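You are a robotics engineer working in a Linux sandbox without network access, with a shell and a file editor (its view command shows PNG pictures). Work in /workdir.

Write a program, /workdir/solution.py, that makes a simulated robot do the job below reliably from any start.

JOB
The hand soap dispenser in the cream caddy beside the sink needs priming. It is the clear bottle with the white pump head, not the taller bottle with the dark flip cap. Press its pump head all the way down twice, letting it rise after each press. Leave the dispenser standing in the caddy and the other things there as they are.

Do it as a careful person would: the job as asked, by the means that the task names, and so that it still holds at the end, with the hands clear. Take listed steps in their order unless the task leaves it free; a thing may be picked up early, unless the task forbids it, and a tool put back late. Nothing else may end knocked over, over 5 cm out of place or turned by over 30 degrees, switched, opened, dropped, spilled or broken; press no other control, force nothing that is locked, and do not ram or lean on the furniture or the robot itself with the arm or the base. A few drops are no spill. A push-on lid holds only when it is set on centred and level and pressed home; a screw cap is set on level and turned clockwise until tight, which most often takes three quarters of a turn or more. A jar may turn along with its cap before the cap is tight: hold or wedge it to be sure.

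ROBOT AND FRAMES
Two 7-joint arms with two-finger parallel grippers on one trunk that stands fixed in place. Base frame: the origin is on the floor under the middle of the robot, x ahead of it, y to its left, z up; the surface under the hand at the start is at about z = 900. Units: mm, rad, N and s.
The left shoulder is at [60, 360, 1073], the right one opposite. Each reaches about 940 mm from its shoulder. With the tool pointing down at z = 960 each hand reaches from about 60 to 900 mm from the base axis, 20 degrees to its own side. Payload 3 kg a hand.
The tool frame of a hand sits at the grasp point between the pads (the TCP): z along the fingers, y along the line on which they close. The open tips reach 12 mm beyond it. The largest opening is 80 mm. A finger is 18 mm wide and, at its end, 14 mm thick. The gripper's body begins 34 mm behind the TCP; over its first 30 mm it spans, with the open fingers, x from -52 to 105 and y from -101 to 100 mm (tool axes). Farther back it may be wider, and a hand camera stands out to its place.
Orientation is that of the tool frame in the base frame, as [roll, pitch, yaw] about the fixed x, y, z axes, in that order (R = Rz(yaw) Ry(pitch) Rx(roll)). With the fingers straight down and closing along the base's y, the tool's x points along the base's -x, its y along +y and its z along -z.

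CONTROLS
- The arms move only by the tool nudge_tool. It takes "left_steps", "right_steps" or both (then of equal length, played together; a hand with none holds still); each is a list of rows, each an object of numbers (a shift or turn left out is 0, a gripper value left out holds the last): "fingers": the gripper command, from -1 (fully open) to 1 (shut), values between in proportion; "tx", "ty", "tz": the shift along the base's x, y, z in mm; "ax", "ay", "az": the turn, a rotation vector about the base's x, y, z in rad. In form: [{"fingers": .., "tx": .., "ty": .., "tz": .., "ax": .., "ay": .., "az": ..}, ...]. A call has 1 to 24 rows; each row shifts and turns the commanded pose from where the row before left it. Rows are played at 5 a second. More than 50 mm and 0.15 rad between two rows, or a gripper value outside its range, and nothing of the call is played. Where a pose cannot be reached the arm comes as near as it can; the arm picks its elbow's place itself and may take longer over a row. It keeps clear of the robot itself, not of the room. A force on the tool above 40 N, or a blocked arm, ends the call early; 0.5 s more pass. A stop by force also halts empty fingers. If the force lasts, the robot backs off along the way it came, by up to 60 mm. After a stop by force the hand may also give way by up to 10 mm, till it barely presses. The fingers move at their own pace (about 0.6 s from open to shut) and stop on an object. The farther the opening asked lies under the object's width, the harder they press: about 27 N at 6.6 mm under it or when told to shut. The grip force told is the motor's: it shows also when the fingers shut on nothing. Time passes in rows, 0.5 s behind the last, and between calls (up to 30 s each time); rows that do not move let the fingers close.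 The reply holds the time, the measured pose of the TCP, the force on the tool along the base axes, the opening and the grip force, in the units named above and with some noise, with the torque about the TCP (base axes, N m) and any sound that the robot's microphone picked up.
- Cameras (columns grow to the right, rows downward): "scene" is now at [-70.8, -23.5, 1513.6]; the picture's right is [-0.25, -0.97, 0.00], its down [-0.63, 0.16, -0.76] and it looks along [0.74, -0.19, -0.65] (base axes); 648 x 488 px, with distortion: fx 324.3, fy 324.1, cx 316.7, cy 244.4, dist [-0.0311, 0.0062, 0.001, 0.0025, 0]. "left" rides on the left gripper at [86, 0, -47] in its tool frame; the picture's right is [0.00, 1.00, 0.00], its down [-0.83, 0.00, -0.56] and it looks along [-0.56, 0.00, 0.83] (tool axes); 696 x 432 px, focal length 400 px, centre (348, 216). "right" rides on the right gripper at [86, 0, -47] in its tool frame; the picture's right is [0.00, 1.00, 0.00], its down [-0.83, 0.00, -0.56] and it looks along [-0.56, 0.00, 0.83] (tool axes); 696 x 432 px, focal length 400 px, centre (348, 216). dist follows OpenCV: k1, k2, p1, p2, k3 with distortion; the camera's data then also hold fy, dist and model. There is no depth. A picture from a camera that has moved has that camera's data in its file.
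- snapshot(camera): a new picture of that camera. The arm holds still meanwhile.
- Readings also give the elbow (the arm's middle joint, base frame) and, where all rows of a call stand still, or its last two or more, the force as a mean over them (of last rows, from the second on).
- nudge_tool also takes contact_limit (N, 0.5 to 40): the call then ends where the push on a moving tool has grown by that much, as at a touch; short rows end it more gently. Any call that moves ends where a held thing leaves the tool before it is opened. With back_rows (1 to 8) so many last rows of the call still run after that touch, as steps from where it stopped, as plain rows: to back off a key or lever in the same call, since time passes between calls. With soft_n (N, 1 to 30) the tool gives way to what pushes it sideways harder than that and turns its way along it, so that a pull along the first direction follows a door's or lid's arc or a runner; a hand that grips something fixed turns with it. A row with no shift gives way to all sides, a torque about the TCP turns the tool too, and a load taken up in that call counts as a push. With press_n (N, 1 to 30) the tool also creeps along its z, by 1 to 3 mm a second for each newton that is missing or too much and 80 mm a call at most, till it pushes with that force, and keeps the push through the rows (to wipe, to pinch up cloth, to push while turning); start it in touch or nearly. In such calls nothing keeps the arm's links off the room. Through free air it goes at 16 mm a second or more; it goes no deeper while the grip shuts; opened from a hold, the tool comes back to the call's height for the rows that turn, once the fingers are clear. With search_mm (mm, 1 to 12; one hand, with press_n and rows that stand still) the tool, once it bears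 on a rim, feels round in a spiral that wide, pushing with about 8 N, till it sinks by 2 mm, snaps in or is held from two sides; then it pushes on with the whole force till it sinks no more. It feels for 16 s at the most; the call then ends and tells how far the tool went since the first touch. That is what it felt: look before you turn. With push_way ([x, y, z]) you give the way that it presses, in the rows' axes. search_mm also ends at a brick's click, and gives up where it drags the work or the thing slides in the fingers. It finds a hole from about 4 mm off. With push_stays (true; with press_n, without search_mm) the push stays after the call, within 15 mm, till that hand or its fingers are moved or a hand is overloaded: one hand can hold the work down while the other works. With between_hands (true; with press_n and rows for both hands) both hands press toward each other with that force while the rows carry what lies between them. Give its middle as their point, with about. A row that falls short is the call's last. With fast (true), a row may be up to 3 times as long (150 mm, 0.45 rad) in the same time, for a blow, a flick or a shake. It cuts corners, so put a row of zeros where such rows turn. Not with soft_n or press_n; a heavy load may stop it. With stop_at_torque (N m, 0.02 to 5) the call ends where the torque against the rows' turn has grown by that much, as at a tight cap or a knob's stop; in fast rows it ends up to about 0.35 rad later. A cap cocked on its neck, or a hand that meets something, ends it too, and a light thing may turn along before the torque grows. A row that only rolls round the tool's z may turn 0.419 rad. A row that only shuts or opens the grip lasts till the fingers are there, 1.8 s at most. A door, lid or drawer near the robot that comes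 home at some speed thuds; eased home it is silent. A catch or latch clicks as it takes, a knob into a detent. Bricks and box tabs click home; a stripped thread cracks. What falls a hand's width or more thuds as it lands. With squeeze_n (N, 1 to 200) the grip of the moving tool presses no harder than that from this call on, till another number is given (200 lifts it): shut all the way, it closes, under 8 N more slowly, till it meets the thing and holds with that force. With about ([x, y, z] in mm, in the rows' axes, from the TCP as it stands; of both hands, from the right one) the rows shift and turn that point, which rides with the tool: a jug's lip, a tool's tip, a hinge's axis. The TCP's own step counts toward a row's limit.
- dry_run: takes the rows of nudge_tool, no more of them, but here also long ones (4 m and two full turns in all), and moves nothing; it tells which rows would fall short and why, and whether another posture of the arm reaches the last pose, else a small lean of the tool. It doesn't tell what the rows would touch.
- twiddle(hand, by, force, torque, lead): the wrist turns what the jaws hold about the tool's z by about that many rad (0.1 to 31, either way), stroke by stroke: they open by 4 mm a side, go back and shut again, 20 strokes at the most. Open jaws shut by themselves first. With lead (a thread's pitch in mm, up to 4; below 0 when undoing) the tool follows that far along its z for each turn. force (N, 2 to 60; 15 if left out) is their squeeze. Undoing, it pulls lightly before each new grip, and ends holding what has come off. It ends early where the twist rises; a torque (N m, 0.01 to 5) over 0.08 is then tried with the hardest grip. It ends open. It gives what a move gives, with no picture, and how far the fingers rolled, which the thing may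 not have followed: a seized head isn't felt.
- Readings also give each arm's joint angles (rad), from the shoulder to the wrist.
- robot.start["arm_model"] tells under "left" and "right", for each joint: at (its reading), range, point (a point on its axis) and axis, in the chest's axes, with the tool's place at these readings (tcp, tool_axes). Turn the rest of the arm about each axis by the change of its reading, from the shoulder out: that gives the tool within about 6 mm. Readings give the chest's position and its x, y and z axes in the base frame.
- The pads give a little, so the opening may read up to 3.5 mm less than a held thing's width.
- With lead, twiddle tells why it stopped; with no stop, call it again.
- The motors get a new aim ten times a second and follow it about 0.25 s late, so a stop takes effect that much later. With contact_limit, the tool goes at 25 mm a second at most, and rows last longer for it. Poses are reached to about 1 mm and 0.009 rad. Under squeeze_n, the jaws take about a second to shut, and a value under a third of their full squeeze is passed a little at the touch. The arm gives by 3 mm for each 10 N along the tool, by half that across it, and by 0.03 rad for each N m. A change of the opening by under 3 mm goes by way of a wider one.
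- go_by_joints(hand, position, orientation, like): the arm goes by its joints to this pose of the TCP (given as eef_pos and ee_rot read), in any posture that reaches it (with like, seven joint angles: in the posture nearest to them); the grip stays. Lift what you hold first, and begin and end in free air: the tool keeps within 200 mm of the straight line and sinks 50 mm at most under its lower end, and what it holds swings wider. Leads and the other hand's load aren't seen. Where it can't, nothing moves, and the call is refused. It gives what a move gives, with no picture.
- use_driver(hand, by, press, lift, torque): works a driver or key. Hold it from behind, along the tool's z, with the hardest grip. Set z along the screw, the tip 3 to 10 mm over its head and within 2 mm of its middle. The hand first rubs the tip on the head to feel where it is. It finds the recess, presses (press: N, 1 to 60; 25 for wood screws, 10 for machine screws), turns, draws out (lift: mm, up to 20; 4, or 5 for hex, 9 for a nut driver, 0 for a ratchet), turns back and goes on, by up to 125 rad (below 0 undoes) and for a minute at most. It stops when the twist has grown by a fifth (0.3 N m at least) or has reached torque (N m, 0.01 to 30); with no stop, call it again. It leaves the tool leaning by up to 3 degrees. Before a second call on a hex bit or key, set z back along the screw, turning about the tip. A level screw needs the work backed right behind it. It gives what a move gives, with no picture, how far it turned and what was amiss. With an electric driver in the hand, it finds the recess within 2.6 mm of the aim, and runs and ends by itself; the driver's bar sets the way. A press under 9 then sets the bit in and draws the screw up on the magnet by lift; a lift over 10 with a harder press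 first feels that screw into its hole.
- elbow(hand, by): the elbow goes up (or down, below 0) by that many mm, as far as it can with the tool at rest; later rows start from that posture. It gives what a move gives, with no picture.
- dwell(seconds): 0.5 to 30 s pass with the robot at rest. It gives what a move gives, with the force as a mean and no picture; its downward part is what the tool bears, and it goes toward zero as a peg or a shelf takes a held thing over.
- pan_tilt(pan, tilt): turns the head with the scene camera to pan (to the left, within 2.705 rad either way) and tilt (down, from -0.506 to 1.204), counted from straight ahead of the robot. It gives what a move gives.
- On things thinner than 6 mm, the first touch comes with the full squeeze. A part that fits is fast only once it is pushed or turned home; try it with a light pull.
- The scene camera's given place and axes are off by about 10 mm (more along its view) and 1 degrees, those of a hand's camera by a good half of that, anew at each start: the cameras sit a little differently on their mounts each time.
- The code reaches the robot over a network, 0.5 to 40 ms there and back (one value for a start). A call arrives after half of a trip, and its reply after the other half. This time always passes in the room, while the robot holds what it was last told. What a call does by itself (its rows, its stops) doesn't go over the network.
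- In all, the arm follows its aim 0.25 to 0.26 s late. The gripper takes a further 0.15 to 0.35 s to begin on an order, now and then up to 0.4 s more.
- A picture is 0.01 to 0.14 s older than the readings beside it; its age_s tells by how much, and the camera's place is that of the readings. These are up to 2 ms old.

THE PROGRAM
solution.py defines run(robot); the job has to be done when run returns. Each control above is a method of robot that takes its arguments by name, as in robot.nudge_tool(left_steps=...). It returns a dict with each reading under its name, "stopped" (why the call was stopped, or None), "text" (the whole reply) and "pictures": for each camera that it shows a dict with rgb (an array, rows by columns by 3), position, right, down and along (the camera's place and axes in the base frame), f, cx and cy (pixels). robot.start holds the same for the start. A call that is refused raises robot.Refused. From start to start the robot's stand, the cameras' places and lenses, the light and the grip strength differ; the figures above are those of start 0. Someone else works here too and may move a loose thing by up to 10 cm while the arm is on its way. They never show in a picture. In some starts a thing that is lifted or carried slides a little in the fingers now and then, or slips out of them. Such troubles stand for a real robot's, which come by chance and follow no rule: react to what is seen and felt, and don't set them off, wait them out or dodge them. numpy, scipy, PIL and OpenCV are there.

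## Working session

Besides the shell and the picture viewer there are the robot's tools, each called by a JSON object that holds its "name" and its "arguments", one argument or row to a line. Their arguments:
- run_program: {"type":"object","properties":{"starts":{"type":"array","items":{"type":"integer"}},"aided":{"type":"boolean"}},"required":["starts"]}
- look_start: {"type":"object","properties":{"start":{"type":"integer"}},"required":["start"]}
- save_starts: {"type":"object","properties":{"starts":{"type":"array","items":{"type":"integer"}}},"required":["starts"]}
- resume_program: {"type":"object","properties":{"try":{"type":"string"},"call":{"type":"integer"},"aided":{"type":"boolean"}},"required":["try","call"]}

Start 0 reads:
t: 0.0
left_eef_pos: [583.5, 293.4, 1316.9]
left_ee_rot: [-3.141, 0.0, 3.142]
left_force: [-0.1, 0.0, 0.0]
left_wrist_torque: [0.0, -0.04, 0.03]
left_finger_gap: 79.9
left_gripper_force: 0.1
left_joint angles: [0.103, -0.04, 0.023, 1.48, 0.0, 1.702, 0.126]
left_elbow: [129.9, 350.2, 1394.8]
right_eef_pos: [457.5, -161.3, 1363.9]
right_ee_rot: [-3.141, 0.0, 3.141]
right_force: [0.0, 0.6, -0.5]
right_wrist_torque: [0.02, 0.0, 0.03]
right_finger_gap: 80.1
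right_gripper_force: 0.1
right_joint angles: [0.262, -0.25, 0.161, 1.576, 0.04, 1.812, 0.428]
right_elbow: [57.4, -346.0, 1399.5]
chest position: [-0.0, 0.0, 1073.1]
chest axes: [[1.0, 0.0, 0.0], [0.0, 1.0, 0.0], [0.0, 0.0, 1.0]]
head pan, tilt: [-0.248, 0.709]
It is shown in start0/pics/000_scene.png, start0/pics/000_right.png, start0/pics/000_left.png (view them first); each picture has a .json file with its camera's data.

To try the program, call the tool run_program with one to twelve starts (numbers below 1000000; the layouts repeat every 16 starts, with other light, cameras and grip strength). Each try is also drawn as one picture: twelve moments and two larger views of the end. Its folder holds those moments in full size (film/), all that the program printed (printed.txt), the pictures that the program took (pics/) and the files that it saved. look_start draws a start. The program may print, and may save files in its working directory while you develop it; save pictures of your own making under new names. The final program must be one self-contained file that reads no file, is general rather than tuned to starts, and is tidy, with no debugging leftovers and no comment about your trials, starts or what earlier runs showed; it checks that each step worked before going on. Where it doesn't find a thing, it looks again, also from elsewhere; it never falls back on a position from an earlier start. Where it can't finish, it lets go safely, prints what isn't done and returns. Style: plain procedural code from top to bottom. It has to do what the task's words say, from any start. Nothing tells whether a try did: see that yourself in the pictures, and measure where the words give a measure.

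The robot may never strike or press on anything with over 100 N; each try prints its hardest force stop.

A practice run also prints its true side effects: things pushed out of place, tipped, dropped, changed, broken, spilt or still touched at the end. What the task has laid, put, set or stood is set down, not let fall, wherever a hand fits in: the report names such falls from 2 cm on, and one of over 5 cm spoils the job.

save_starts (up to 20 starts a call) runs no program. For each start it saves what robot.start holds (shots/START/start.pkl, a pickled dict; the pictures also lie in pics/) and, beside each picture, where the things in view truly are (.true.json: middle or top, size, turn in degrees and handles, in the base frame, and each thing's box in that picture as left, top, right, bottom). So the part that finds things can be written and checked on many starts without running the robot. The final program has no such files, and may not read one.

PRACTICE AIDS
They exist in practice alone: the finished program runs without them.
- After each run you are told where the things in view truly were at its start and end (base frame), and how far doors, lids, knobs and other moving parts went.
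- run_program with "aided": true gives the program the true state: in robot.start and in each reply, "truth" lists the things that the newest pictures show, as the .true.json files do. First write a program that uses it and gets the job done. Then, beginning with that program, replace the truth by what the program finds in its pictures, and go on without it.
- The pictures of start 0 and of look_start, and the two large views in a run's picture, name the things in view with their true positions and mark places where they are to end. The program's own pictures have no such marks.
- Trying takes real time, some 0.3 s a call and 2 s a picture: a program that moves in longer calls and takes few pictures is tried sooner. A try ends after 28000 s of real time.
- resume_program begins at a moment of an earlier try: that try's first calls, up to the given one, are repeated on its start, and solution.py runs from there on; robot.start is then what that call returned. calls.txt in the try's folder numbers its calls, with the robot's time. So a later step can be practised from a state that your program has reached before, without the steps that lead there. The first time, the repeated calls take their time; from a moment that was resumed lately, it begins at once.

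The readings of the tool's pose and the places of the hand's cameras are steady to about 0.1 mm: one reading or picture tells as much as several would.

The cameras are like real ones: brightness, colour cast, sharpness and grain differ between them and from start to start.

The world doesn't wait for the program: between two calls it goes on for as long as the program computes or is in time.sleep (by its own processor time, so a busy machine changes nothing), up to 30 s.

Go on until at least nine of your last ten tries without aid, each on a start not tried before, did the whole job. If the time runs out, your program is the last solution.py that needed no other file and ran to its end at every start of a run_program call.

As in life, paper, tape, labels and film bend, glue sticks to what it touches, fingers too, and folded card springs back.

```bash
cd /workdir; ls -laR . | head -50; cat start0/pics/*.json
```

```text
.:
total 16
drwxr-xr-x  4 agent agent 4096 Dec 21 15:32 .
drwxr-xr-x 22 root  root  4096 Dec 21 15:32 ..
drwxr-xr-x  2 agent agent 4096 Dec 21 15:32 pics
drwxr-xr-x  3 agent agent 4096 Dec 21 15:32 start0

./pics:
total 8
drwxr-xr-x 2 agent agent 4096 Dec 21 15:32 .
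drwxr-xr-x 4 agent agent 4096 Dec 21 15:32 ..

./start0:
total 12
drwxr-xr-x 3 agent agent 4096 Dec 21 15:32 .
drwxr-xr-x 4 agent agent 4096 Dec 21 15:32 ..
drwxr-xr-x 2 agent agent 4096 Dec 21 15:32 pics

./start0/pics:
total 1184
drwxr-xr-x 2 agent agent   4096 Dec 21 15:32 .
drwxr-xr-x 3 agent agent   4096 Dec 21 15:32 ..
-rw-r--r-- 1 agent agent    195 Jan  1  1970 000_left.json
-rw-r--r-- 1 agent agent 381884 Jan  1  1970 000_left.png
-rw-r--r-- 1 agent agent    195 Jan  1  1970 000_right.json
-rw-r--r-- 1 agent agent 360646 Jan  1  1970 000_right.png
-rw-r--r-- 1 agent agent    274 Jan  1  1970 000_scene.json
-rw-r--r-- 1 agent agent 441198 Jan  1  1970 000_scene.png
{"position": [498.0, 292.9, 1364.1], "right": [0.0004, 1.0, -0.0003], "down": [0.8271, -0.0003, 0.5621], "along": [0.5621, -0.0005, -0.8271], "f": 400.2, "cx": 348.0, "cy": 216.0, "age_s": 0.027}{"position": [371.5, -160.8, 1412.2], "right": [0.0003, 1.0, -0.0006], "down": [0.8272, 0.0001, 0.5619], "along": [0.5619, -0.0007, -0.8272], "f": 400.2, "cx": 348.0, "cy": 216.0, "age_s": 0.027}{"position": [-70.8, -23.5, 1513.6], "right": [-0.2454, -0.9694, 0.0], "down": [-0.6306, 0.1596, -0.7595], "along": [0.7363, -0.1864, -0.6505], "f": 324.3, "cx": 316.7, "cy": 244.4, "fy": 324.1, "dist": [-0.0311, 0.0062, 0.001, 0.0025, 0], "model": "radial", "age_s": 0.044}
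```

View /workdir/start0/pics/000_scene.png

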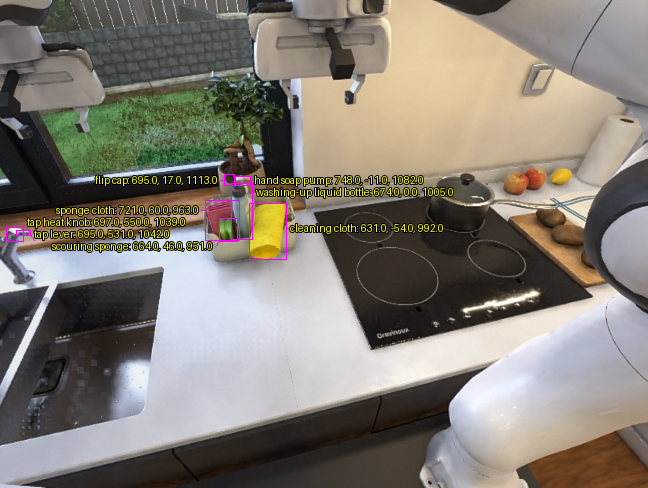

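View /workdir/start0/pics/000_right.png

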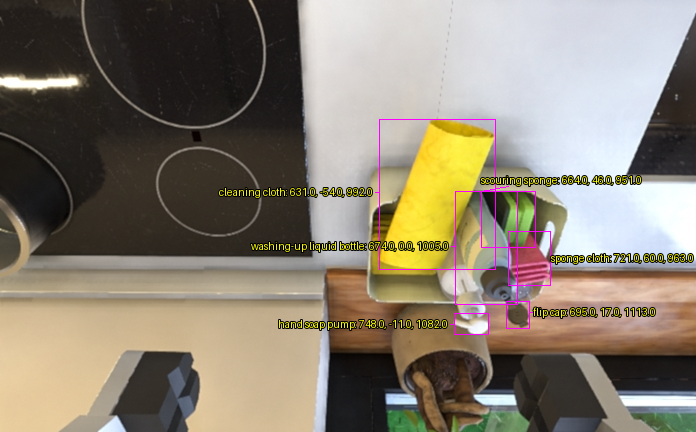

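View /workdir/start0/pics/000_left.png

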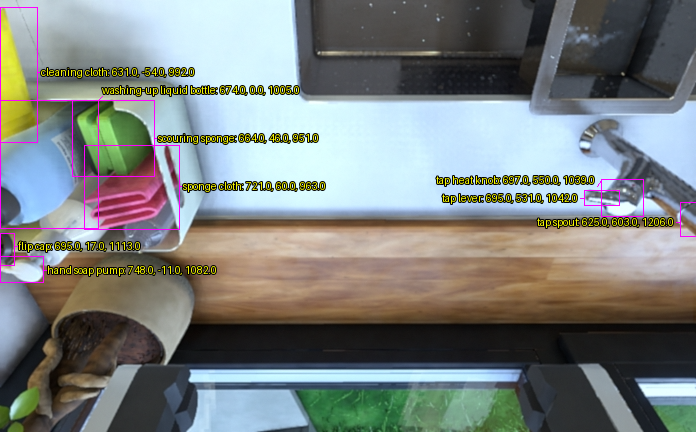

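{"name": "save_starts", "arguments": {
  "starts": [0,1,2,3,4,5,6,7,8,9,10,11,12,13,14,15]
}}

```text
shots/0: start.pkl, pics/000_scene.true.json, pics/000_right.true.json, pics/000_left.true.json
shots/1: start.pkl, pics/000_scene.true.json, pics/000_right.true.json, pics/000_left.true.json
shots/2: start.pkl, pics/000_scene.true.json, pics/000_right.true.json, pics/000_left.true.json
shots/3: start.pkl, pics/000_scene.true.json, pics/000_right.true.json, pics/000_left.true.json
shots/4: start.pkl, pics/000_scene.true.json, pics/000_right.true.json, pics/000_left.true.json
shots/5: start.pkl, pics/000_scene.true.json, pics/000_right.true.json, pics/000_left.true.json
shots/6: start.pkl, pics/000_scene.true.json, pics/000_right.true.json, pics/000_left.true.json
shots/7: start.pkl, pics/000_scene.true.json, pics/000_right.true.json, pics/000_left.true.json
shots/8: start.pkl, pics/000_scene.true.json, pics/000_right.true.json, pics/000_left.true.json
shots/9: start.pkl, pics/000_scene.true.json, pics/000_right.true.json, pics/000_left.true.json
shots/10: start.pkl, pics/000_scene.true.json, pics/000_right.true.json, pics/000_left.true.json
shots/11: start.pkl, pics/000_scene.true.json, pics/000_right.true.json, pics/000_left.true.json
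shots/12: start.pkl, pics/000_scene.true.json, pics/000_right.true.json, pics/000_left.true.json
shots/13: start.pkl, pics/000_scene.true.json, pics/000_right.true.json, pics/000_left.true.json
shots/14: start.pkl, pics/000_scene.true.json, pics/000_right.true.json, pics/000_left.true.json
shots/15: start.pkl, pics/000_scene.true.json, pics/000_right.true.json, pics/000_left.true.json
```

```bash
cd /workdir; ls -R shots/0; cat shots/0/pics/000_right.true.json; echo; python3 -c "
import pickle,pprint
d=pickle.load(open('shots/0/start.pkl','rb'))
for k,v in d.items():
    if k=='pictures':
        for c,p in v.items(): print(c,{a:(b if a!='rgb' else b.shape) for a,b in p.items()})
    else: print(k, repr(v))
"; nproc; free -g; python3 -V; pip list 2>/dev/null
```

```text
shots/0:
pics
start.pkl

shots/0/pics:
000_left.json
000_left.png
000_left.true.json
000_right.json
000_right.png
000_right.true.json
000_scene.json
000_scene.png
000_scene.true.json
{"time_s": 0.0, "things": [{"name": "hand soap pump", "centre": [748.0, -11.0, 1082.0], "handles": [[749.0, -8.0, 1087.0]], "moves": "slides", "axis": [0.0, 0.0, -1.0], "now": -0.0, "shut_open": [0.0, 11.0], "box": [454, 313, 488, 334]}, {"name": "tap spout", "centre": [625.0, 603.0, 1206.0], "handles": [[533.0, 603.0, 1197.0]], "moves": "turns", "axis": [0.0, 0.0, 1.0], "pivot": [697.0, 603.0, 1066.0], "now": 0.0, "shut_open": [0.0, 50.0]}, {"name": "flip cap", "centre": [695.0, 17.0, 1113.0], "handles": [[703.0, 23.0, 1121.0]], "moves": "turns", "axis": [-0.62, 0.78, 0.0], "pivot": [685.0, 8.0, 1106.0], "now": 138.0, "shut_open": [0.0, 150.0], "box": [506, 301, 529, 328]}, {"name": "tap lever", "centre": [695.0, 531.0, 1042.0], "handles": [[693.0, 526.0, 1041.0]], "moves": "turns", "axis": [-1.0, 0.0, 0.0], "pivot": [697.0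, 546.0, 1043.0], "now": -0.0, "shut_open": [0.0, 50.0]}, {"name": "tap heat knob", "centre": [697.0, 550.0, 1039.0], "handles": [[697.0, 551.0, 1039.0]], "moves": "turns", "axis": [0.0, -0.69, 0.72], "pivot": [697.0, 558.0, 1031.0], "now": 0.0, "shut_open": [0.0, 70.0]}, {"name": "cleaning cloth", "centre": [631.0, -54.0, 992.0], "corners": [[735.0, -36.0, 988.0], [543.0, -2.0, 985.0], [527.0, -76.0, 998.0], [716.0, -123.0, 997.0]], "top_z": 1015.0, "box": [379, 119, 495, 269]}, {"name": "sponge cloth", "centre": [721.0, 60.0, 963.0], "corners": [[744.0, 30.0, 1022.0], [723.0, 96.0, 1022.0], [701.0, 88.0, 1022.0], [711.0, 26.0, 1022.0]], "top_z": 1023.0, "box": [508, 231, 550, 285]}, {"name": "washing-up liquid bottle", "centre": [674.0, 0.0, 1005.0], "size": [74.0, 44.0, 204.0], "yaw": 0.0, "tilt": 0, "foot_top_z": [903.0, 1107.0], "box": [455, 191, 517, 304]}, {"name": "scouring sponge", "centre": [664.0, 46.0, 951.0], "corners": [[696.0, 29.0, 916.0], [695.0, 63.0, 985.0], [634.0, 63.0, 983.0], [633.0, 29.0, 917.0]], "top_z": 998.0, "box": [481, 191, 535, 247]}]}
stopped None
text 't: 0.0\nleft_eef_pos: [583.5, 293.4, 1316.9]\nleft_ee_rot: [-3.141, 0.0, 3.142]\nleft_force: [-0.1, 0.0, 0.0]\nleft_wrist_torque: [0.0, -0.04, 0.03]\nleft_finger_gap: 79.9\nleft_gripper_force: 0.1\nleft_joint angles: [0.103, -0.04, 0.023, 1.48, 0.0, 1.702, 0.126]\nleft_elbow: [129.9, 350.2, 1394.8]\nright_eef_pos: [457.5, -161.3, 1363.9]\nright_ee_rot: [-3.141, 0.0, 3.141]\nright_force: [0.0, 0.6, -0.5]\nright_wrist_torque: [0.02, 0.0, 0.03]\nright_finger_gap: 80.1\nright_gripper_force: 0.1\nright_joint angles: [0.262, -0.25, 0.161, 1.576, 0.04, 1.812, 0.428]\nright_elbow: [57.4, -346.0, 1399.5]\nchest position: [-0.0, 0.0, 1073.1]\nchest axes: [[1.0, 0.0, 0.0], [0.0, 1.0, 0.0], [0.0, 0.0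, 1.0]]\nhead pan, tilt: [-0.248, 0.709]'
t 0.0
left_eef_pos [583.5, 293.4, 1316.9]
left_ee_rot [-3.141, 0.0, 3.142]
left_force [-0.1, 0.0, 0.0]
left_wrist_torque [0.0, -0.04, 0.03]
left_finger_gap 79.9
left_gripper_force 0.1
left_joint angles [0.103, -0.04, 0.023, 1.48, 0.0, 1.702, 0.126]
left_elbow [129.9, 350.2, 1394.8]
right_eef_pos [457.5, -161.3, 1363.9]
right_ee_rot [-3.141, 0.0, 3.141]
right_force [0.0, 0.6, -0.5]
right_wrist_torque [0.02, 0.0, 0.03]
right_finger_gap 80.1
right_gripper_force 0.1
right_joint angles [0.262, -0.25, 0.161, 1.576, 0.04, 1.812, 0.428]
right_elbow [57.4, -346.0, 1399.5]
chest position [-0.0, 0.0, 1073.1]
chest axes [[1.0, 0.0, 0.0], [0.0, 1.0, 0.0], [0.0, 0.0, 1.0]]
head pan, tilt [-0.248, 0.709]
scene {'position': array([ -70.8,  -23.5, 1513.6]), 'right': array([-0.2454, -0.9694,  0.    ]), 'down': array([-0.6306,  0.1596, -0.7595]), 'along': array([ 0.7363, -0.1864, -0.6505]), 'f': 324.3, 'cx': 316.7, 'cy': 244.4, 'fy': 324.1, 'dist': array([-0.0311,  0.0062,  0.001 ,  0.0025,  0.    ]), 'model': 'radial', 'age_s': 0.044, 'rgb': (488, 648, 3)}
right {'position': array([ 371.5, -160.8, 1412.2]), 'right': array([ 3.e-04,  1.e+00, -6.e-04]), 'down': array([8.272e-01, 1.000e-04, 5.619e-01]), 'along': array([ 5.619e-01, -7.000e-04, -8.272e-01]), 'f': 400.2, 'cx': 348.0, 'cy': 216.0, 'age_s': 0.027, 'rgb': (432, 696, 3)}
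left {'position': array([ 498. ,  292.9, 1364.1]), 'right': array([ 4.e-04,  1.e+00, -3.e-04]), 'down': array([ 8.271e-01, -3.000e-04,  5.621e-01]), 'along': array([ 5.621e-01, -5.000e-04, -8.271e-01]), 'f': 400.2, 'cx': 348.0, 'cy': 216.0, 'age_s': 0.027, 'rgb': (432, 696, 3)}
arm_model {'left': {'at': [0.10315, -0.04014, 0.02234, 1.48004, 0.00087, 1.70152, 0.12566], 'range': [[-2.86234, 2.86234], [-1.72788, 1.72788], [-2.86234, 2.86234], [0.10472, 3.03687], [-2.86234, 2.86234], [-0.57596, 3.12414], [-3.64774, 2.07694]], 'point': [[60.0, 360.0, 0.0], [60.0, 360.0, 0.0], [47.4, 361.3, 315.7], [129.2, 351.0, 319.1], [496.2, 304.5, 451.0], [496.2, 304.5, 451.0], [583.5, 293.5, 344.0]], 'axis': [[0.0, 0.0, -1.0], [0.103, 0.9947, 0.0], [0.0399, -0.0041, -0.9992], [0.1252, 0.9921, 0.0009], [-0.9836, 0.1243, -0.1305], [0.1253, 0.9921, 0.0001], [-0.0001, 0.0, 1.0]], 'slides': [False, False, False, False, False, False, False], 'tcp': [583.5, 293.5, 244.0], 'tool_axes': [[-1.0, 0.0, -0.0001], [0.0, 1.0, 0.0], [0.0001, 0.0, -1.0]]}, 'right': {'at': [0.26145, -0.24993, 0.16057, 1.57638, 0.04067, 1.81183, 0.42673], 'range': [[-2.86234, 2.86234], [-1.72788, 1.72788], [-2.86234, 2.86234], [0.10472, 3.03687], [-2.86234, 2.86234], [-0.57596, 3.12414], [-3.64774, 2.07694]], 'point': [[60.0, -360.0, 0.0], [60.0, -360.0, 0.0], [-15.5, -380.2, 306.2], [57.3, -347.1, 326.3], [377.5, -197.8, 498.0], [377.5, -197.8, 498.0], [457.6, -161.3, 391.0]], 'axis': [[0.0, 0.0, 1.0], [-0.2585, 0.966, 0.0], [-0.2389, -0.0639, 0.9689], [-0.4048, 0.9136, -0.0395], [0.884, 0.402, 0.2387], [-0.414, 0.9103, 0.0], [0.0, 0.0, -1.0]], 'slides': [False, False, False, False, False, False, False], 'tcp': [457.6, -161.3, 291.0], 'tool_axes': [[-1.0, -0.0001, 0.0], [-0.0001, 1.0, 0.0], [0.0, 0.0, -1.0]]}}
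2
               total        used        free      shared  buff/cache   available
Mem:               3           0           3           0           0           3
Swap:              0           0           0
Python 3.13.15
```

```bash
cd /workdir; python3 -c "
import pickle,json,glob
for s in range(16):
    d=pickle.load(open(f'shots/{s}/start.pkl','rb'))
    print(s,d['left_eef_pos'],d['right_eef_pos'],d['left_ee_rot'],d['right_ee_rot'],d['chest position'] if 'chest position' in d else '', d.get('head pan, tilt'))
    seen={}
    for f in sorted(glob.glob(f'shots/{s}/pics/*.true.json')):
        t=json.load(open(f))
        if isinstance(t,dict): t=t.get('things',t)
        for o in t:
            seen[o['name']]=o
    for n,o in seen.items():
        if 'tap' in n: continue
        print('    ',{k:v for k,v in o.items() if 'box' not in k})
"
```

```text
0 [583.5, 293.4, 1316.9] [457.5, -161.3, 1363.9] [-3.141, 0.0, 3.142] [-3.141, 0.0, 3.141] [-0.0, 0.0, 1073.1] [-0.248, 0.709]
     {'name': 'hand soap pump', 'centre': [748.0, -11.0, 1082.0], 'handles': [[749.0, -8.0, 1087.0]], 'moves': 'slides', 'axis': [0.0, 0.0, -1.0], 'now': -0.0, 'shut_open': [0.0, 11.0]}
     {'name': 'flip cap', 'centre': [695.0, 17.0, 1113.0], 'handles': [[703.0, 23.0, 1121.0]], 'moves': 'turns', 'axis': [-0.62, 0.78, 0.0], 'pivot': [685.0, 8.0, 1106.0], 'now': 138.0, 'shut_open': [0.0, 150.0]}
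     {'name': 'cleaning cloth', 'centre': [631.0, -54.0, 992.0], 'corners': [[735.0, -36.0, 988.0], [543.0, -2.0, 985.0], [527.0, -76.0, 998.0], [716.0, -123.0, 997.0]], 'top_z': 1015.0}
     {'name': 'sponge cloth', 'centre': [721.0, 60.0, 963.0], 'corners': [[744.0, 30.0, 1022.0], [723.0, 96.0, 1022.0], [701.0, 88.0, 1022.0], [711.0, 26.0, 1022.0]], 'top_z': 1023.0}
     {'name': 'washing-up liquid bottle', 'centre': [674.0, 0.0, 1005.0], 'size': [74.0, 44.0, 204.0], 'yaw': 0.0, 'tilt': 0, 'foot_top_z': [903.0, 1107.0]}
     {'name': 'scouring sponge', 'centre': [664.0, 46.0, 951.0], 'corners': [[696.0, 29.0, 916.0], [695.0, 63.0, 985.0], [634.0, 63.0, 983.0], [633.0, 29.0, 917.0]], 'top_z': 998.0}
1 [462.6, 228.5, 1291.0] [588.2, -292.1, 1305.2] [-3.142, 0.0, 3.141] [3.141, 0.0, -3.142] [0.1, -0.0, 1073.1] [0.171, 0.311]
     {'name': 'hand soap pump', 'centre': [798.0, -11.0, 1082.0], 'handles': [[799.0, -8.0, 1087.0]], 'moves': 'slides', 'axis': [0.0, 0.0, -1.0], 'now': -0.0, 'shut_open': [0.0, 11.0]}
     {'name': 'flip cap', 'centre': [745.0, 17.0, 1113.0], 'handles': [[753.0, 23.0, 1121.0]], 'moves': 'turns', 'axis': [-0.62, 0.78, 0.0], 'pivot': [735.0, 8.0, 1106.0], 'now': 138.0, 'shut_open': [0.0, 150.0]}
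     {'name': 'cleaning cloth', 'centre': [681.0, -54.0, 992.0], 'corners': [[785.0, -36.0, 988.0], [593.0, -2.0, 985.0], [577.0, -76.0, 998.0], [766.0, -124.0, 997.0]], 'top_z': 1015.0}
     {'name': 'scouring sponge', 'centre': [782.0, -85.0, 958.0], 'corners': [[812.0, -131.0, 943.0], [813.0, -40.0, 943.0], [751.0, -39.0, 973.0], [751.0, -131.0, 964.0]], 'top_z': 977.0}
     {'name': 'washing-up liquid bottle', 'centre': [724.0, -1.0, 1005.0], 'size': [74.0, 44.0, 204.0], 'yaw': 0.0, 'tilt': 0, 'foot_top_z': [903.0, 1107.0]}
2 [447.4, 187.9, 1369.6] [374.7, -167.7, 1359.2] [3.141, 0.0, -3.142] [3.142, 0.0, 3.141] [0.0, -0.1, 1073.0] [0.054, 0.639]
     {'name': 'hand soap pump', 'centre': [848.0, -11.0, 1082.0], 'handles': [[849.0, -8.0, 1087.0]], 'moves': 'slides', 'axis': [0.0, 0.0, -1.0], 'now': -0.0, 'shut_open': [0.0, 11.0]}
3 [457.3, 162.4, 1290.9] [381.3, -152.1, 1374.9] [-3.142, 0.0, -3.141] [3.142, 0.0, -3.141] [0.0, 0.1, 1073.1] [0.099, 0.504]
     {'name': 'hand soap pump', 'centre': [748.0, -11.0, 1082.0], 'handles': [[749.0, -8.0, 1087.0]], 'moves': 'slides', 'axis': [0.0, 0.0, -1.0], 'now': -0.0, 'shut_open': [0.0, 11.0]}
     {'name': 'flip cap', 'centre': [695.0, 17.0, 1113.0], 'handles': [[703.0, 23.0, 1121.0]], 'moves': 'turns', 'axis': [-0.62, 0.78, 0.0], 'pivot': [685.0, 8.0, 1106.0], 'now': 138.0, 'shut_open': [0.0, 150.0]}
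     {'name': 'washing-up liquid bottle', 'centre': [674.0, -1.0, 1005.0], 'size': [74.0, 44.0, 204.0], 'yaw': 0.0, 'tilt': 0, 'foot_top_z': [903.0, 1107.0]}
     {'name': 'cleaning cloth', 'centre': [631.0, -54.0, 992.0], 'corners': [[735.0, -36.0, 988.0], [543.0, -2.0, 985.0], [527.0, -76.0, 998.0], [716.0, -124.0, 997.0]], 'top_z': 1015.0}
     {'name': 'scouring sponge', 'centre': [665.0, 46.0, 951.0], 'corners': [[696.0, 29.0, 916.0], [695.0, 63.0, 985.0], [634.0, 63.0, 983.0], [633.0, 29.0, 917.0]], 'top_z': 998.0}
     {'name': 'sponge cloth', 'centre': [721.0, 60.0, 963.0], 'corners': [[744.0, 29.0, 1022.0], [723.0, 95.0, 1022.0], [701.0, 87.0, 1022.0], [711.0, 26.0, 1022.0]], 'top_z': 1023.0}
4 [462.1, 148.0, 1302.2] [555.8, -239.6, 1303.0] [-3.142, 0.0, -3.142] [3.141, 0.0, 3.142] [0.0, 0.1, 1073.0] [-0.312, 0.714]
     {'name': 'hand soap pump', 'centre': [798.0, -11.0, 1082.0], 'handles': [[799.0, -8.0, 1087.0]], 'moves': 'slides', 'axis': [0.0, 0.0, -1.0], 'now': -0.0, 'shut_open': [0.0, 11.0]}
     {'name': 'flip cap', 'centre': [745.0, 17.0, 1113.0], 'handles': [[753.0, 23.0, 1121.0]], 'moves': 'turns', 'axis': [-0.62, 0.78, 0.0], 'pivot': [735.0, 8.0, 1106.0], 'now': 138.0, 'shut_open': [0.0, 150.0]}
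     {'name': 'cleaning cloth', 'centre': [681.0, -54.0, 992.0], 'corners': [[785.0, -36.0, 988.0], [593.0, -2.0, 985.0], [577.0, -76.0, 998.0], [766.0, -123.0, 997.0]], 'top_z': 1015.0}
     {'name': 'washing-up liquid bottle', 'centre': [724.0, 0.0, 1005.0], 'size': [74.0, 44.0, 204.0], 'yaw': 0.0, 'tilt': 0, 'foot_top_z': [903.0, 1107.0]}
     {'name': 'scouring sponge', 'centre': [714.0, 46.0, 951.0], 'corners': [[746.0, 29.0, 916.0], [745.0, 63.0, 985.0], [684.0, 63.0, 983.0], [683.0, 29.0, 917.0]], 'top_z': 998.0}
5 [585.7, 202.1, 1314.4] [366.7, -185.1, 1373.8] [3.142, 0.0, -3.141] [3.14, 0.002, 3.141] [-0.2, -0.3, 1072.9] [0.035, 0.438]
     {'name': 'hand soap pump', 'centre': [848.0, -11.0, 1082.0], 'handles': [[849.0, -8.0, 1087.0]], 'moves': 'slides', 'axis': [0.0, 0.0, -1.0], 'now': -0.0, 'shut_open': [0.0, 11.0]}
     {'name': 'flip cap', 'centre': [795.0, 17.0, 1113.0], 'handles': [[803.0, 23.0, 1121.0]], 'moves': 'turns', 'axis': [-0.62, 0.78, 0.0], 'pivot': [785.0, 8.0, 1106.0], 'now': 138.0, 'shut_open': [0.0, 150.0]}
     {'name': 'washing-up liquid bottle', 'centre': [774.0, 0.0, 1005.0], 'size': [74.0, 44.0, 204.0], 'yaw': 0.0, 'tilt': 0, 'foot_top_z': [903.0, 1107.0]}
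     {'name': 'scouring sponge', 'centre': [764.0, 46.0, 951.0], 'corners': [[796.0, 29.0, 916.0], [795.0, 63.0, 985.0], [734.0, 63.0, 983.0], [733.0, 29.0, 917.0]], 'top_z': 998.0}
     {'name': 'cleaning cloth', 'centre': [731.0, -54.0, 992.0], 'corners': [[835.0, -36.0, 988.0], [643.0, -2.0, 985.0], [627.0, -76.0, 998.0], [816.0, -123.0, 997.0]], 'top_z': 1015.0}
     {'name': 'sponge cloth', 'centre': [821.0, 60.0, 963.0], 'corners': [[844.0, 30.0, 1022.0], [823.0, 96.0, 1022.0], [801.0, 88.0, 1022.0], [811.0, 26.0, 1022.0]], 'top_z': 1023.0}
6 [461.4, 150.1, 1298.6] [455.2, -167.6, 1356.0] [-3.142, 0.0, 3.141] [-3.141, 0.0, -3.142] [-0.1, -0.1, 1073.1] [-0.26, 0.361]
     {'name': 'hand soap pump', 'centre': [748.0, -11.0, 1082.0], 'handles': [[749.0, -8.0, 1087.0]], 'moves': 'slides', 'axis': [0.0, 0.0, -1.0], 'now': -0.0, 'shut_open': [0.0, 11.0]}
     {'name': 'flip cap', 'centre': [695.0, 17.0, 1113.0], 'handles': [[703.0, 23.0, 1121.0]], 'moves': 'turns', 'axis': [-0.62, 0.78, 0.0], 'pivot': [685.0, 8.0, 1106.0], 'now': 138.0, 'shut_open': [0.0, 150.0]}
     {'name': 'washing-up liquid bottle', 'centre': [674.0, 0.0, 1005.0], 'size': [74.0, 44.0, 204.0], 'yaw': 0.0, 'tilt': 0, 'foot_top_z': [903.0, 1107.0]}
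     {'name': 'cleaning cloth', 'centre': [631.0, -54.0, 992.0], 'corners': [[735.0, -36.0, 988.0], [543.0, -2.0, 985.0], [527.0, -76.0, 998.0], [716.0, -123.0, 997.0]], 'top_z': 1015.0}
     {'name': 'scouring sponge', 'centre': [664.0, 46.0, 951.0], 'corners': [[696.0, 29.0, 916.0], [695.0, 63.0, 985.0], [634.0, 63.0, 983.0], [633.0, 29.0, 917.0]], 'top_z': 998.0}
     {'name': 'sponge cloth', 'centre': [721.0, 60.0, 963.0], 'corners': [[744.0, 30.0, 1022.0], [723.0, 96.0, 1022.0], [701.0, 88.0, 1022.0], [711.0, 26.0, 1022.0]], 'top_z': 1023.0}
7 [507.1, 247.7, 1340.6] [521.2, -211.3, 1286.7] [3.141, 0.0, -3.142] [-3.142, 0.0, -3.141] [-0.0, 0.2, 1073.0] [-0.216, 0.36]
     {'name': 'hand soap pump', 'centre': [798.0, -11.0, 1082.0], 'handles': [[799.0, -8.0, 1087.0]], 'moves': 'slides', 'axis': [0.0, 0.0, -1.0], 'now': -0.0, 'shut_open': [0.0, 11.0]}
     {'name': 'flip cap', 'centre': [745.0, 17.0, 1113.0], 'handles': [[753.0, 23.0, 1121.0]], 'moves': 'turns', 'axis': [-0.62, 0.78, 0.0], 'pivot': [735.0, 8.0, 1106.0], 'now': 138.0, 'shut_open': [0.0, 150.0]}
     {'name': 'cleaning cloth', 'centre': [681.0, -54.0, 992.0], 'corners': [[785.0, -36.0, 988.0], [593.0, -2.0, 985.0], [577.0, -76.0, 998.0], [766.0, -123.0, 997.0]], 'top_z': 1015.0}
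     {'name': 'washing-up liquid bottle', 'centre': [724.0, 0.0, 1005.0], 'size': [74.0, 44.0, 204.0], 'yaw': 0.0, 'tilt': 0, 'foot_top_z': [903.0, 1107.0]}
     {'name': 'scouring sponge', 'centre': [782.0, -85.0, 958.0], 'corners': [[812.0, -131.0, 943.0], [813.0, -40.0, 943.0], [751.0, -39.0, 973.0], [751.0, -130.0, 964.0]], 'top_z': 977.0}
8 [528.4, 269.4, 1348.6] [493.9, -250.0, 1298.9] [-3.141, 0.0, 3.141] [-3.142, 0.0, 3.142] [-0.1, -0.1, 1073.0] [-0.246, 0.527]
     {'name': 'hand soap pump', 'centre': [848.0, -11.0, 1082.0], 'handles': [[849.0, -8.0, 1087.0]], 'moves': 'slides', 'axis': [0.0, 0.0, -1.0], 'now': -0.0, 'shut_open': [0.0, 11.0]}
     {'name': 'hob power key', 'centre': [395.0, -388.0, 906.0], 'handles': [[395.0, -388.0, 908.0]], 'moves': 'slides', 'axis': [0.0, 0.0, -1.0], 'now': -0.0, 'shut_open': [0.0, 2.0]}
     {'name': 'cleaning cloth', 'centre': [731.0, -54.0, 992.0], 'corners': [[835.0, -36.0, 988.0], [643.0, -2.0, 985.0], [627.0, -76.0, 998.0], [816.0, -124.0, 997.0]], 'top_z': 1015.0}
     {'name': 'flip cap', 'centre': [795.0, 17.0, 1113.0], 'handles': [[803.0, 23.0, 1121.0]], 'moves': 'turns', 'axis': [-0.62, 0.78, 0.0], 'pivot': [785.0, 8.0, 1106.0], 'now': 138.0, 'shut_open': [0.0, 150.0]}
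     {'name': 'hob minus key', 'centre': [395.0, -428.0, 906.0], 'handles': [[395.0, -428.0, 908.0]], 'moves': 'slides', 'axis': [0.0, 0.0, -1.0], 'now': -0.0, 'shut_open': [0.0, 2.0]}
9 [463.0, 145.1, 1364.1] [575.0, -245.6, 1283.8] [-3.141, 0.0, 3.141] [-3.141, 0.0, -3.141] [-0.0, 0.1, 1073.1] [0.265, 0.557]
     {'name': 'hand soap pump', 'centre': [748.0, -11.0, 1082.0], 'handles': [[749.0, -8.0, 1087.0]], 'moves': 'slides', 'axis': [0.0, 0.0, -1.0], 'now': -0.0, 'shut_open': [0.0, 11.0]}
     {'name': 'flip cap', 'centre': [695.0, 17.0, 1113.0], 'handles': [[703.0, 23.0, 1121.0]], 'moves': 'turns', 'axis': [-0.62, 0.78, 0.0], 'pivot': [685.0, 8.0, 1106.0], 'now': 138.0, 'shut_open': [0.0, 150.0]}
     {'name': 'cleaning cloth', 'centre': [631.0, -54.0, 992.0], 'corners': [[735.0, -36.0, 988.0], [543.0, -2.0, 985.0], [527.0, -76.0, 998.0], [716.0, -124.0, 997.0]], 'top_z': 1015.0}
     {'name': 'washing-up liquid bottle', 'centre': [674.0, -1.0, 1005.0], 'size': [74.0, 44.0, 204.0], 'yaw': 0.0, 'tilt': 0, 'foot_top_z': [903.0, 1107.0]}
     {'name': 'scouring sponge', 'centre': [735.0, -84.0, 922.0], 'corners': [[765.0, -130.0, 907.0], [767.0, -40.0, 907.0], [706.0, -38.0, 928.0], [704.0, -129.0, 937.0]], 'top_z': 941.0}
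     {'name': 'bonsai crown', 'centre': [923.0, -55.0, 1229.0], 'moves': 'turns', 'axis': [0.0, -1.0, 0.0], 'pivot': [922.0, -40.0, 1152.0], 'now': -0.0, 'shut_open': [0.0, 8.0]}
     {'name': 'hand soap bottle', 'centre': [749.0, -8.0, 984.0], 'size': [60.0, 60.0, 163.0], 'yaw': -90.0, 'tilt': 0, 'foot_top_z': [903.0, 1066.0]}
     {'name': 'sink caddy', 'centre': [705.0, -17.0, 952.0], 'size': [243.0, 169.0, 105.0], 'yaw': -90.0, 'tilt': 0, 'foot_top_z': [900.0, 1005.0]}
10 [499.4, 193.5, 1373.2] [469.5, -258.8, 1288.4] [3.141, 0.0, 3.141] [-3.141, 0.0, -3.142] [0.1, -0.0, 1073.1] [0.101, 0.567]
     {'name': 'hand soap pump', 'centre': [798.0, -11.0, 1082.0], 'handles': [[799.0, -8.0, 1087.0]], 'moves': 'slides', 'axis': [0.0, 0.0, -1.0], 'now': -0.0, 'shut_open': [0.0, 11.0]}
     {'name': 'flip cap', 'centre': [745.0, 17.0, 1113.0], 'handles': [[753.0, 23.0, 1121.0]], 'moves': 'turns', 'axis': [-0.62, 0.78, 0.0], 'pivot': [735.0, 8.0, 1106.0], 'now': 138.0, 'shut_open': [0.0, 150.0]}
     {'name': 'cleaning cloth', 'centre': [681.0, -54.0, 992.0], 'corners': [[785.0, -36.0, 988.0], [593.0, -2.0, 985.0], [577.0, -76.0, 998.0], [766.0, -124.0, 997.0]], 'top_z': 1015.0}
     {'name': 'hob power key', 'centre': [345.0, -388.0, 906.0], 'handles': [[345.0, -388.0, 908.0]], 'moves': 'slides', 'axis': [0.0, 0.0, -1.0], 'now': -0.0, 'shut_open': [0.0, 2.0]}
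     {'name': 'hob minus key', 'centre': [345.0, -428.0, 906.0], 'handles': [[345.0, -428.0, 908.0]], 'moves': 'slides', 'axis': [0.0, 0.0, -1.0], 'now': -0.0, 'shut_open': [0.0, 2.0]}
11 [600.8, 203.6, 1267.8] [554.4, -199.5, 1282.7] [-3.141, 0.0, -3.142] [-3.141, 0.0, -3.141] [0.1, 0.1, 1072.9] [0.117, 0.489]
     {'name': 'hand soap pump', 'centre': [848.0, -11.0, 1082.0], 'handles': [[849.0, -8.0, 1087.0]], 'moves': 'slides', 'axis': [0.0, 0.0, -1.0], 'now': -0.0, 'shut_open': [0.0, 11.0]}
     {'name': 'flip cap', 'centre': [795.0, 17.0, 1113.0], 'handles': [[803.0, 23.0, 1121.0]], 'moves': 'turns', 'axis': [-0.62, 0.78, 0.0], 'pivot': [785.0, 8.0, 1106.0], 'now': 138.0, 'shut_open': [0.0, 150.0]}
     {'name': 'cleaning cloth', 'centre': [731.0, -54.0, 992.0], 'corners': [[835.0, -36.0, 988.0], [643.0, -2.0, 985.0], [627.0, -76.0, 998.0], [816.0, -123.0, 997.0]], 'top_z': 1015.0}
     {'name': 'washing-up liquid bottle', 'centre': [774.0, 0.0, 1005.0], 'size': [74.0, 44.0, 204.0], 'yaw': 0.0, 'tilt': 0, 'foot_top_z': [903.0, 1107.0]}
     {'name': 'scouring sponge', 'centre': [832.0, -85.0, 958.0], 'corners': [[862.0, -131.0, 943.0], [863.0, -40.0, 943.0], [801.0, -39.0, 973.0], [801.0, -130.0, 964.0]], 'top_z': 977.0}
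     {'name': 'sponge cloth', 'centre': [821.0, 60.0, 963.0], 'corners': [[844.0, 30.0, 1022.0], [823.0, 96.0, 1022.0], [801.0, 88.0, 1022.0], [811.0, 26.0, 1022.0]], 'top_z': 1023.0}
     {'name': 'small glass bottle', 'centre': [859.0, 67.0, 966.0], 'size': [44.0, 44.0, 127.0], 'yaw': -90.0, 'tilt': 0, 'foot_top_z': [903.0, 1030.0]}
     {'name': 'hand soap bottle', 'centre': [849.0, -8.0, 984.0], 'size': [60.0, 60.0, 163.0], 'yaw': -90.0, 'tilt': 0, 'foot_top_z': [903.0, 1066.0]}
12 [515.8, 235.2, 1270.7] [374.1, -169.2, 1362.5] [-3.141, 0.0, 3.142] [3.14, 0.002, 3.141] [0.1, 0.0, 1073.0] [-0.326, 0.264]
     {'name': 'hand soap pump', 'centre': [798.0, -11.0, 1082.0], 'handles': [[799.0, -8.0, 1087.0]], 'moves': 'slides', 'axis': [0.0, 0.0, -1.0], 'now': -0.0, 'shut_open': [0.0, 11.0]}
     {'name': 'flip cap', 'centre': [745.0, 17.0, 1113.0], 'handles': [[753.0, 23.0, 1121.0]], 'moves': 'turns', 'axis': [-0.62, 0.78, 0.0], 'pivot': [735.0, 8.0, 1106.0], 'now': 138.0, 'shut_open': [0.0, 150.0]}
     {'name': 'washing-up liquid bottle', 'centre': [724.0, 0.0, 1005.0], 'size': [74.0, 44.0, 204.0], 'yaw': 0.0, 'tilt': 0, 'foot_top_z': [903.0, 1107.0]}
     {'name': 'scouring sponge', 'centre': [714.0, 46.0, 951.0], 'corners': [[746.0, 29.0, 916.0], [745.0, 63.0, 985.0], [684.0, 63.0, 983.0], [683.0, 29.0, 917.0]], 'top_z': 998.0}
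     {'name': 'cleaning cloth', 'centre': [681.0, -54.0, 992.0], 'corners': [[785.0, -36.0, 988.0], [593.0, -2.0, 985.0], [577.0, -76.0, 998.0], [766.0, -123.0, 997.0]], 'top_z': 1015.0}
     {'name': 'sponge cloth', 'centre': [771.0, 60.0, 963.0], 'corners': [[794.0, 30.0, 1022.0], [773.0, 96.0, 1022.0], [751.0, 88.0, 1022.0], [761.0, 26.0, 1022.0]], 'top_z': 1023.0}
13 [583.4, 253.6, 1277.1] [452.4, -175.2, 1320.3] [-3.141, 0.0, 3.142] [-3.142, -0.002, 3.142] [-0.0, -0.0, 1073.0] [-0.002, 0.213]
     {'name': 'hand soap pump', 'centre': [848.0, -11.0, 1082.0], 'handles': [[849.0, -8.0, 1087.0]], 'moves': 'slides', 'axis': [0.0, 0.0, -1.0], 'now': -0.0, 'shut_open': [0.0, 11.0]}
     {'name': 'flip cap', 'centre': [795.0, 17.0, 1113.0], 'handles': [[803.0, 23.0, 1121.0]], 'moves': 'turns', 'axis': [-0.62, 0.78, 0.0], 'pivot': [785.0, 8.0, 1106.0], 'now': 138.0, 'shut_open': [0.0, 150.0]}
     {'name': 'washing-up liquid bottle', 'centre': [774.0, 0.0, 1005.0], 'size': [74.0, 44.0, 204.0], 'yaw': 0.0, 'tilt': 0, 'foot_top_z': [903.0, 1107.0]}
     {'name': 'scouring sponge', 'centre': [764.0, 46.0, 951.0], 'corners': [[796.0, 29.0, 916.0], [795.0, 63.0, 985.0], [734.0, 63.0, 983.0], [733.0, 29.0, 917.0]], 'top_z': 998.0}
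     {'name': 'sponge cloth', 'centre': [821.0, 60.0, 963.0], 'corners': [[844.0, 30.0, 1022.0], [823.0, 96.0, 1022.0], [801.0, 88.0, 1022.0], [811.0, 26.0, 1022.0]], 'top_z': 1023.0}
     {'name': 'cleaning cloth', 'centre': [731.0, -54.0, 992.0], 'corners': [[835.0, -36.0, 988.0], [643.0, -2.0, 985.0], [627.0, -76.0, 998.0], [816.0, -123.0, 997.0]], 'top_z': 1015.0}
14 [514.0, 168.7, 1290.9] [604.3, -292.6, 1271.0] [3.141, 0.0, 3.142] [3.141, 0.0, 3.141] [0.1, -0.1, 1073.3] [-0.197, 0.211]
     {'name': 'hand soap pump', 'centre': [848.0, -11.0, 1082.0], 'handles': [[849.0, -8.0, 1087.0]], 'moves': 'slides', 'axis': [0.0, 0.0, -1.0], 'now': -0.0, 'shut_open': [0.0, 11.0]}
     {'name': 'flip cap', 'centre': [795.0, 17.0, 1113.0], 'handles': [[803.0, 23.0, 1121.0]], 'moves': 'turns', 'axis': [-0.62, 0.78, 0.0], 'pivot': [785.0, 8.0, 1106.0], 'now': 138.0, 'shut_open': [0.0, 150.0]}
     {'name': 'cleaning cloth', 'centre': [731.0, -54.0, 992.0], 'corners': [[835.0, -36.0, 988.0], [643.0, -2.0, 985.0], [627.0, -76.0, 998.0], [816.0, -124.0, 997.0]], 'top_z': 1015.0}
     {'name': 'washing-up liquid bottle', 'centre': [774.0, -1.0, 1005.0], 'size': [74.0, 44.0, 204.0], 'yaw': 0.0, 'tilt': 0, 'foot_top_z': [903.0, 1107.0]}
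     {'name': 'hob power key', 'centre': [395.0, -388.0, 906.0], 'handles': [[395.0, -388.0, 908.0]], 'moves': 'slides', 'axis': [0.0, 0.0, -1.0], 'now': -0.0, 'shut_open': [0.0, 2.0]}
     {'name': 'scouring sponge', 'centre': [765.0, 46.0, 951.0], 'corners': [[796.0, 29.0, 916.0], [795.0, 63.0, 985.0], [734.0, 63.0, 983.0], [733.0, 29.0, 917.0]], 'top_z': 998.0}
     {'name': 'hob minus key', 'centre': [395.0, -428.0, 906.0], 'handles': [[395.0, -428.0, 908.0]], 'moves': 'slides', 'axis': [0.0, 0.0, -1.0], 'now': -0.0, 'shut_open': [0.0, 2.0]}
15 [460.6, 152.4, 1344.7] [435.4, -213.8, 1340.1] [3.141, 0.0, -3.141] [3.141, 0.0, 3.142] [-0.1, 0.0, 1073.0] [-0.113, 0.293]
     {'name': 'hand soap pump', 'centre': [848.0, -11.0, 1082.0], 'handles': [[849.0, -8.0, 1087.0]], 'moves': 'slides', 'axis': [0.0, 0.0, -1.0], 'now': -0.0, 'shut_open': [0.0, 11.0]}
     {'name': 'flip cap', 'centre': [795.0, 17.0, 1113.0], 'handles': [[803.0, 23.0, 1121.0]], 'moves': 'turns', 'axis': [-0.62, 0.78, 0.0], 'pivot': [785.0, 8.0, 1106.0], 'now': 138.0, 'shut_open': [0.0, 150.0]}
```

```bash
cd /workdir; mkdir -p dev; cat > dev/mont.py <<'E'
import pickle,sys,numpy as np
from PIL import Image
for cam in ['scene','right','left']:
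    ims=[pickle.load(open(f'shots/{s}/start.pkl','rb'))['pictures'][cam]['rgb'] for s in range(16)]
    w=480
    ims=[np.array(Image.fromarray(i).resize((w,int(w*i.shape[0]/i.shape[1])),Image.LANCZOS)) for i in ims]
    Image.fromarray(np.vstack([np.hstack(ims[4*r:4*r+4]) for r in range(4)])).save(f'dev/m_{cam}.png')
E
python3 dev/mont.py
```

```text
(no output)
```

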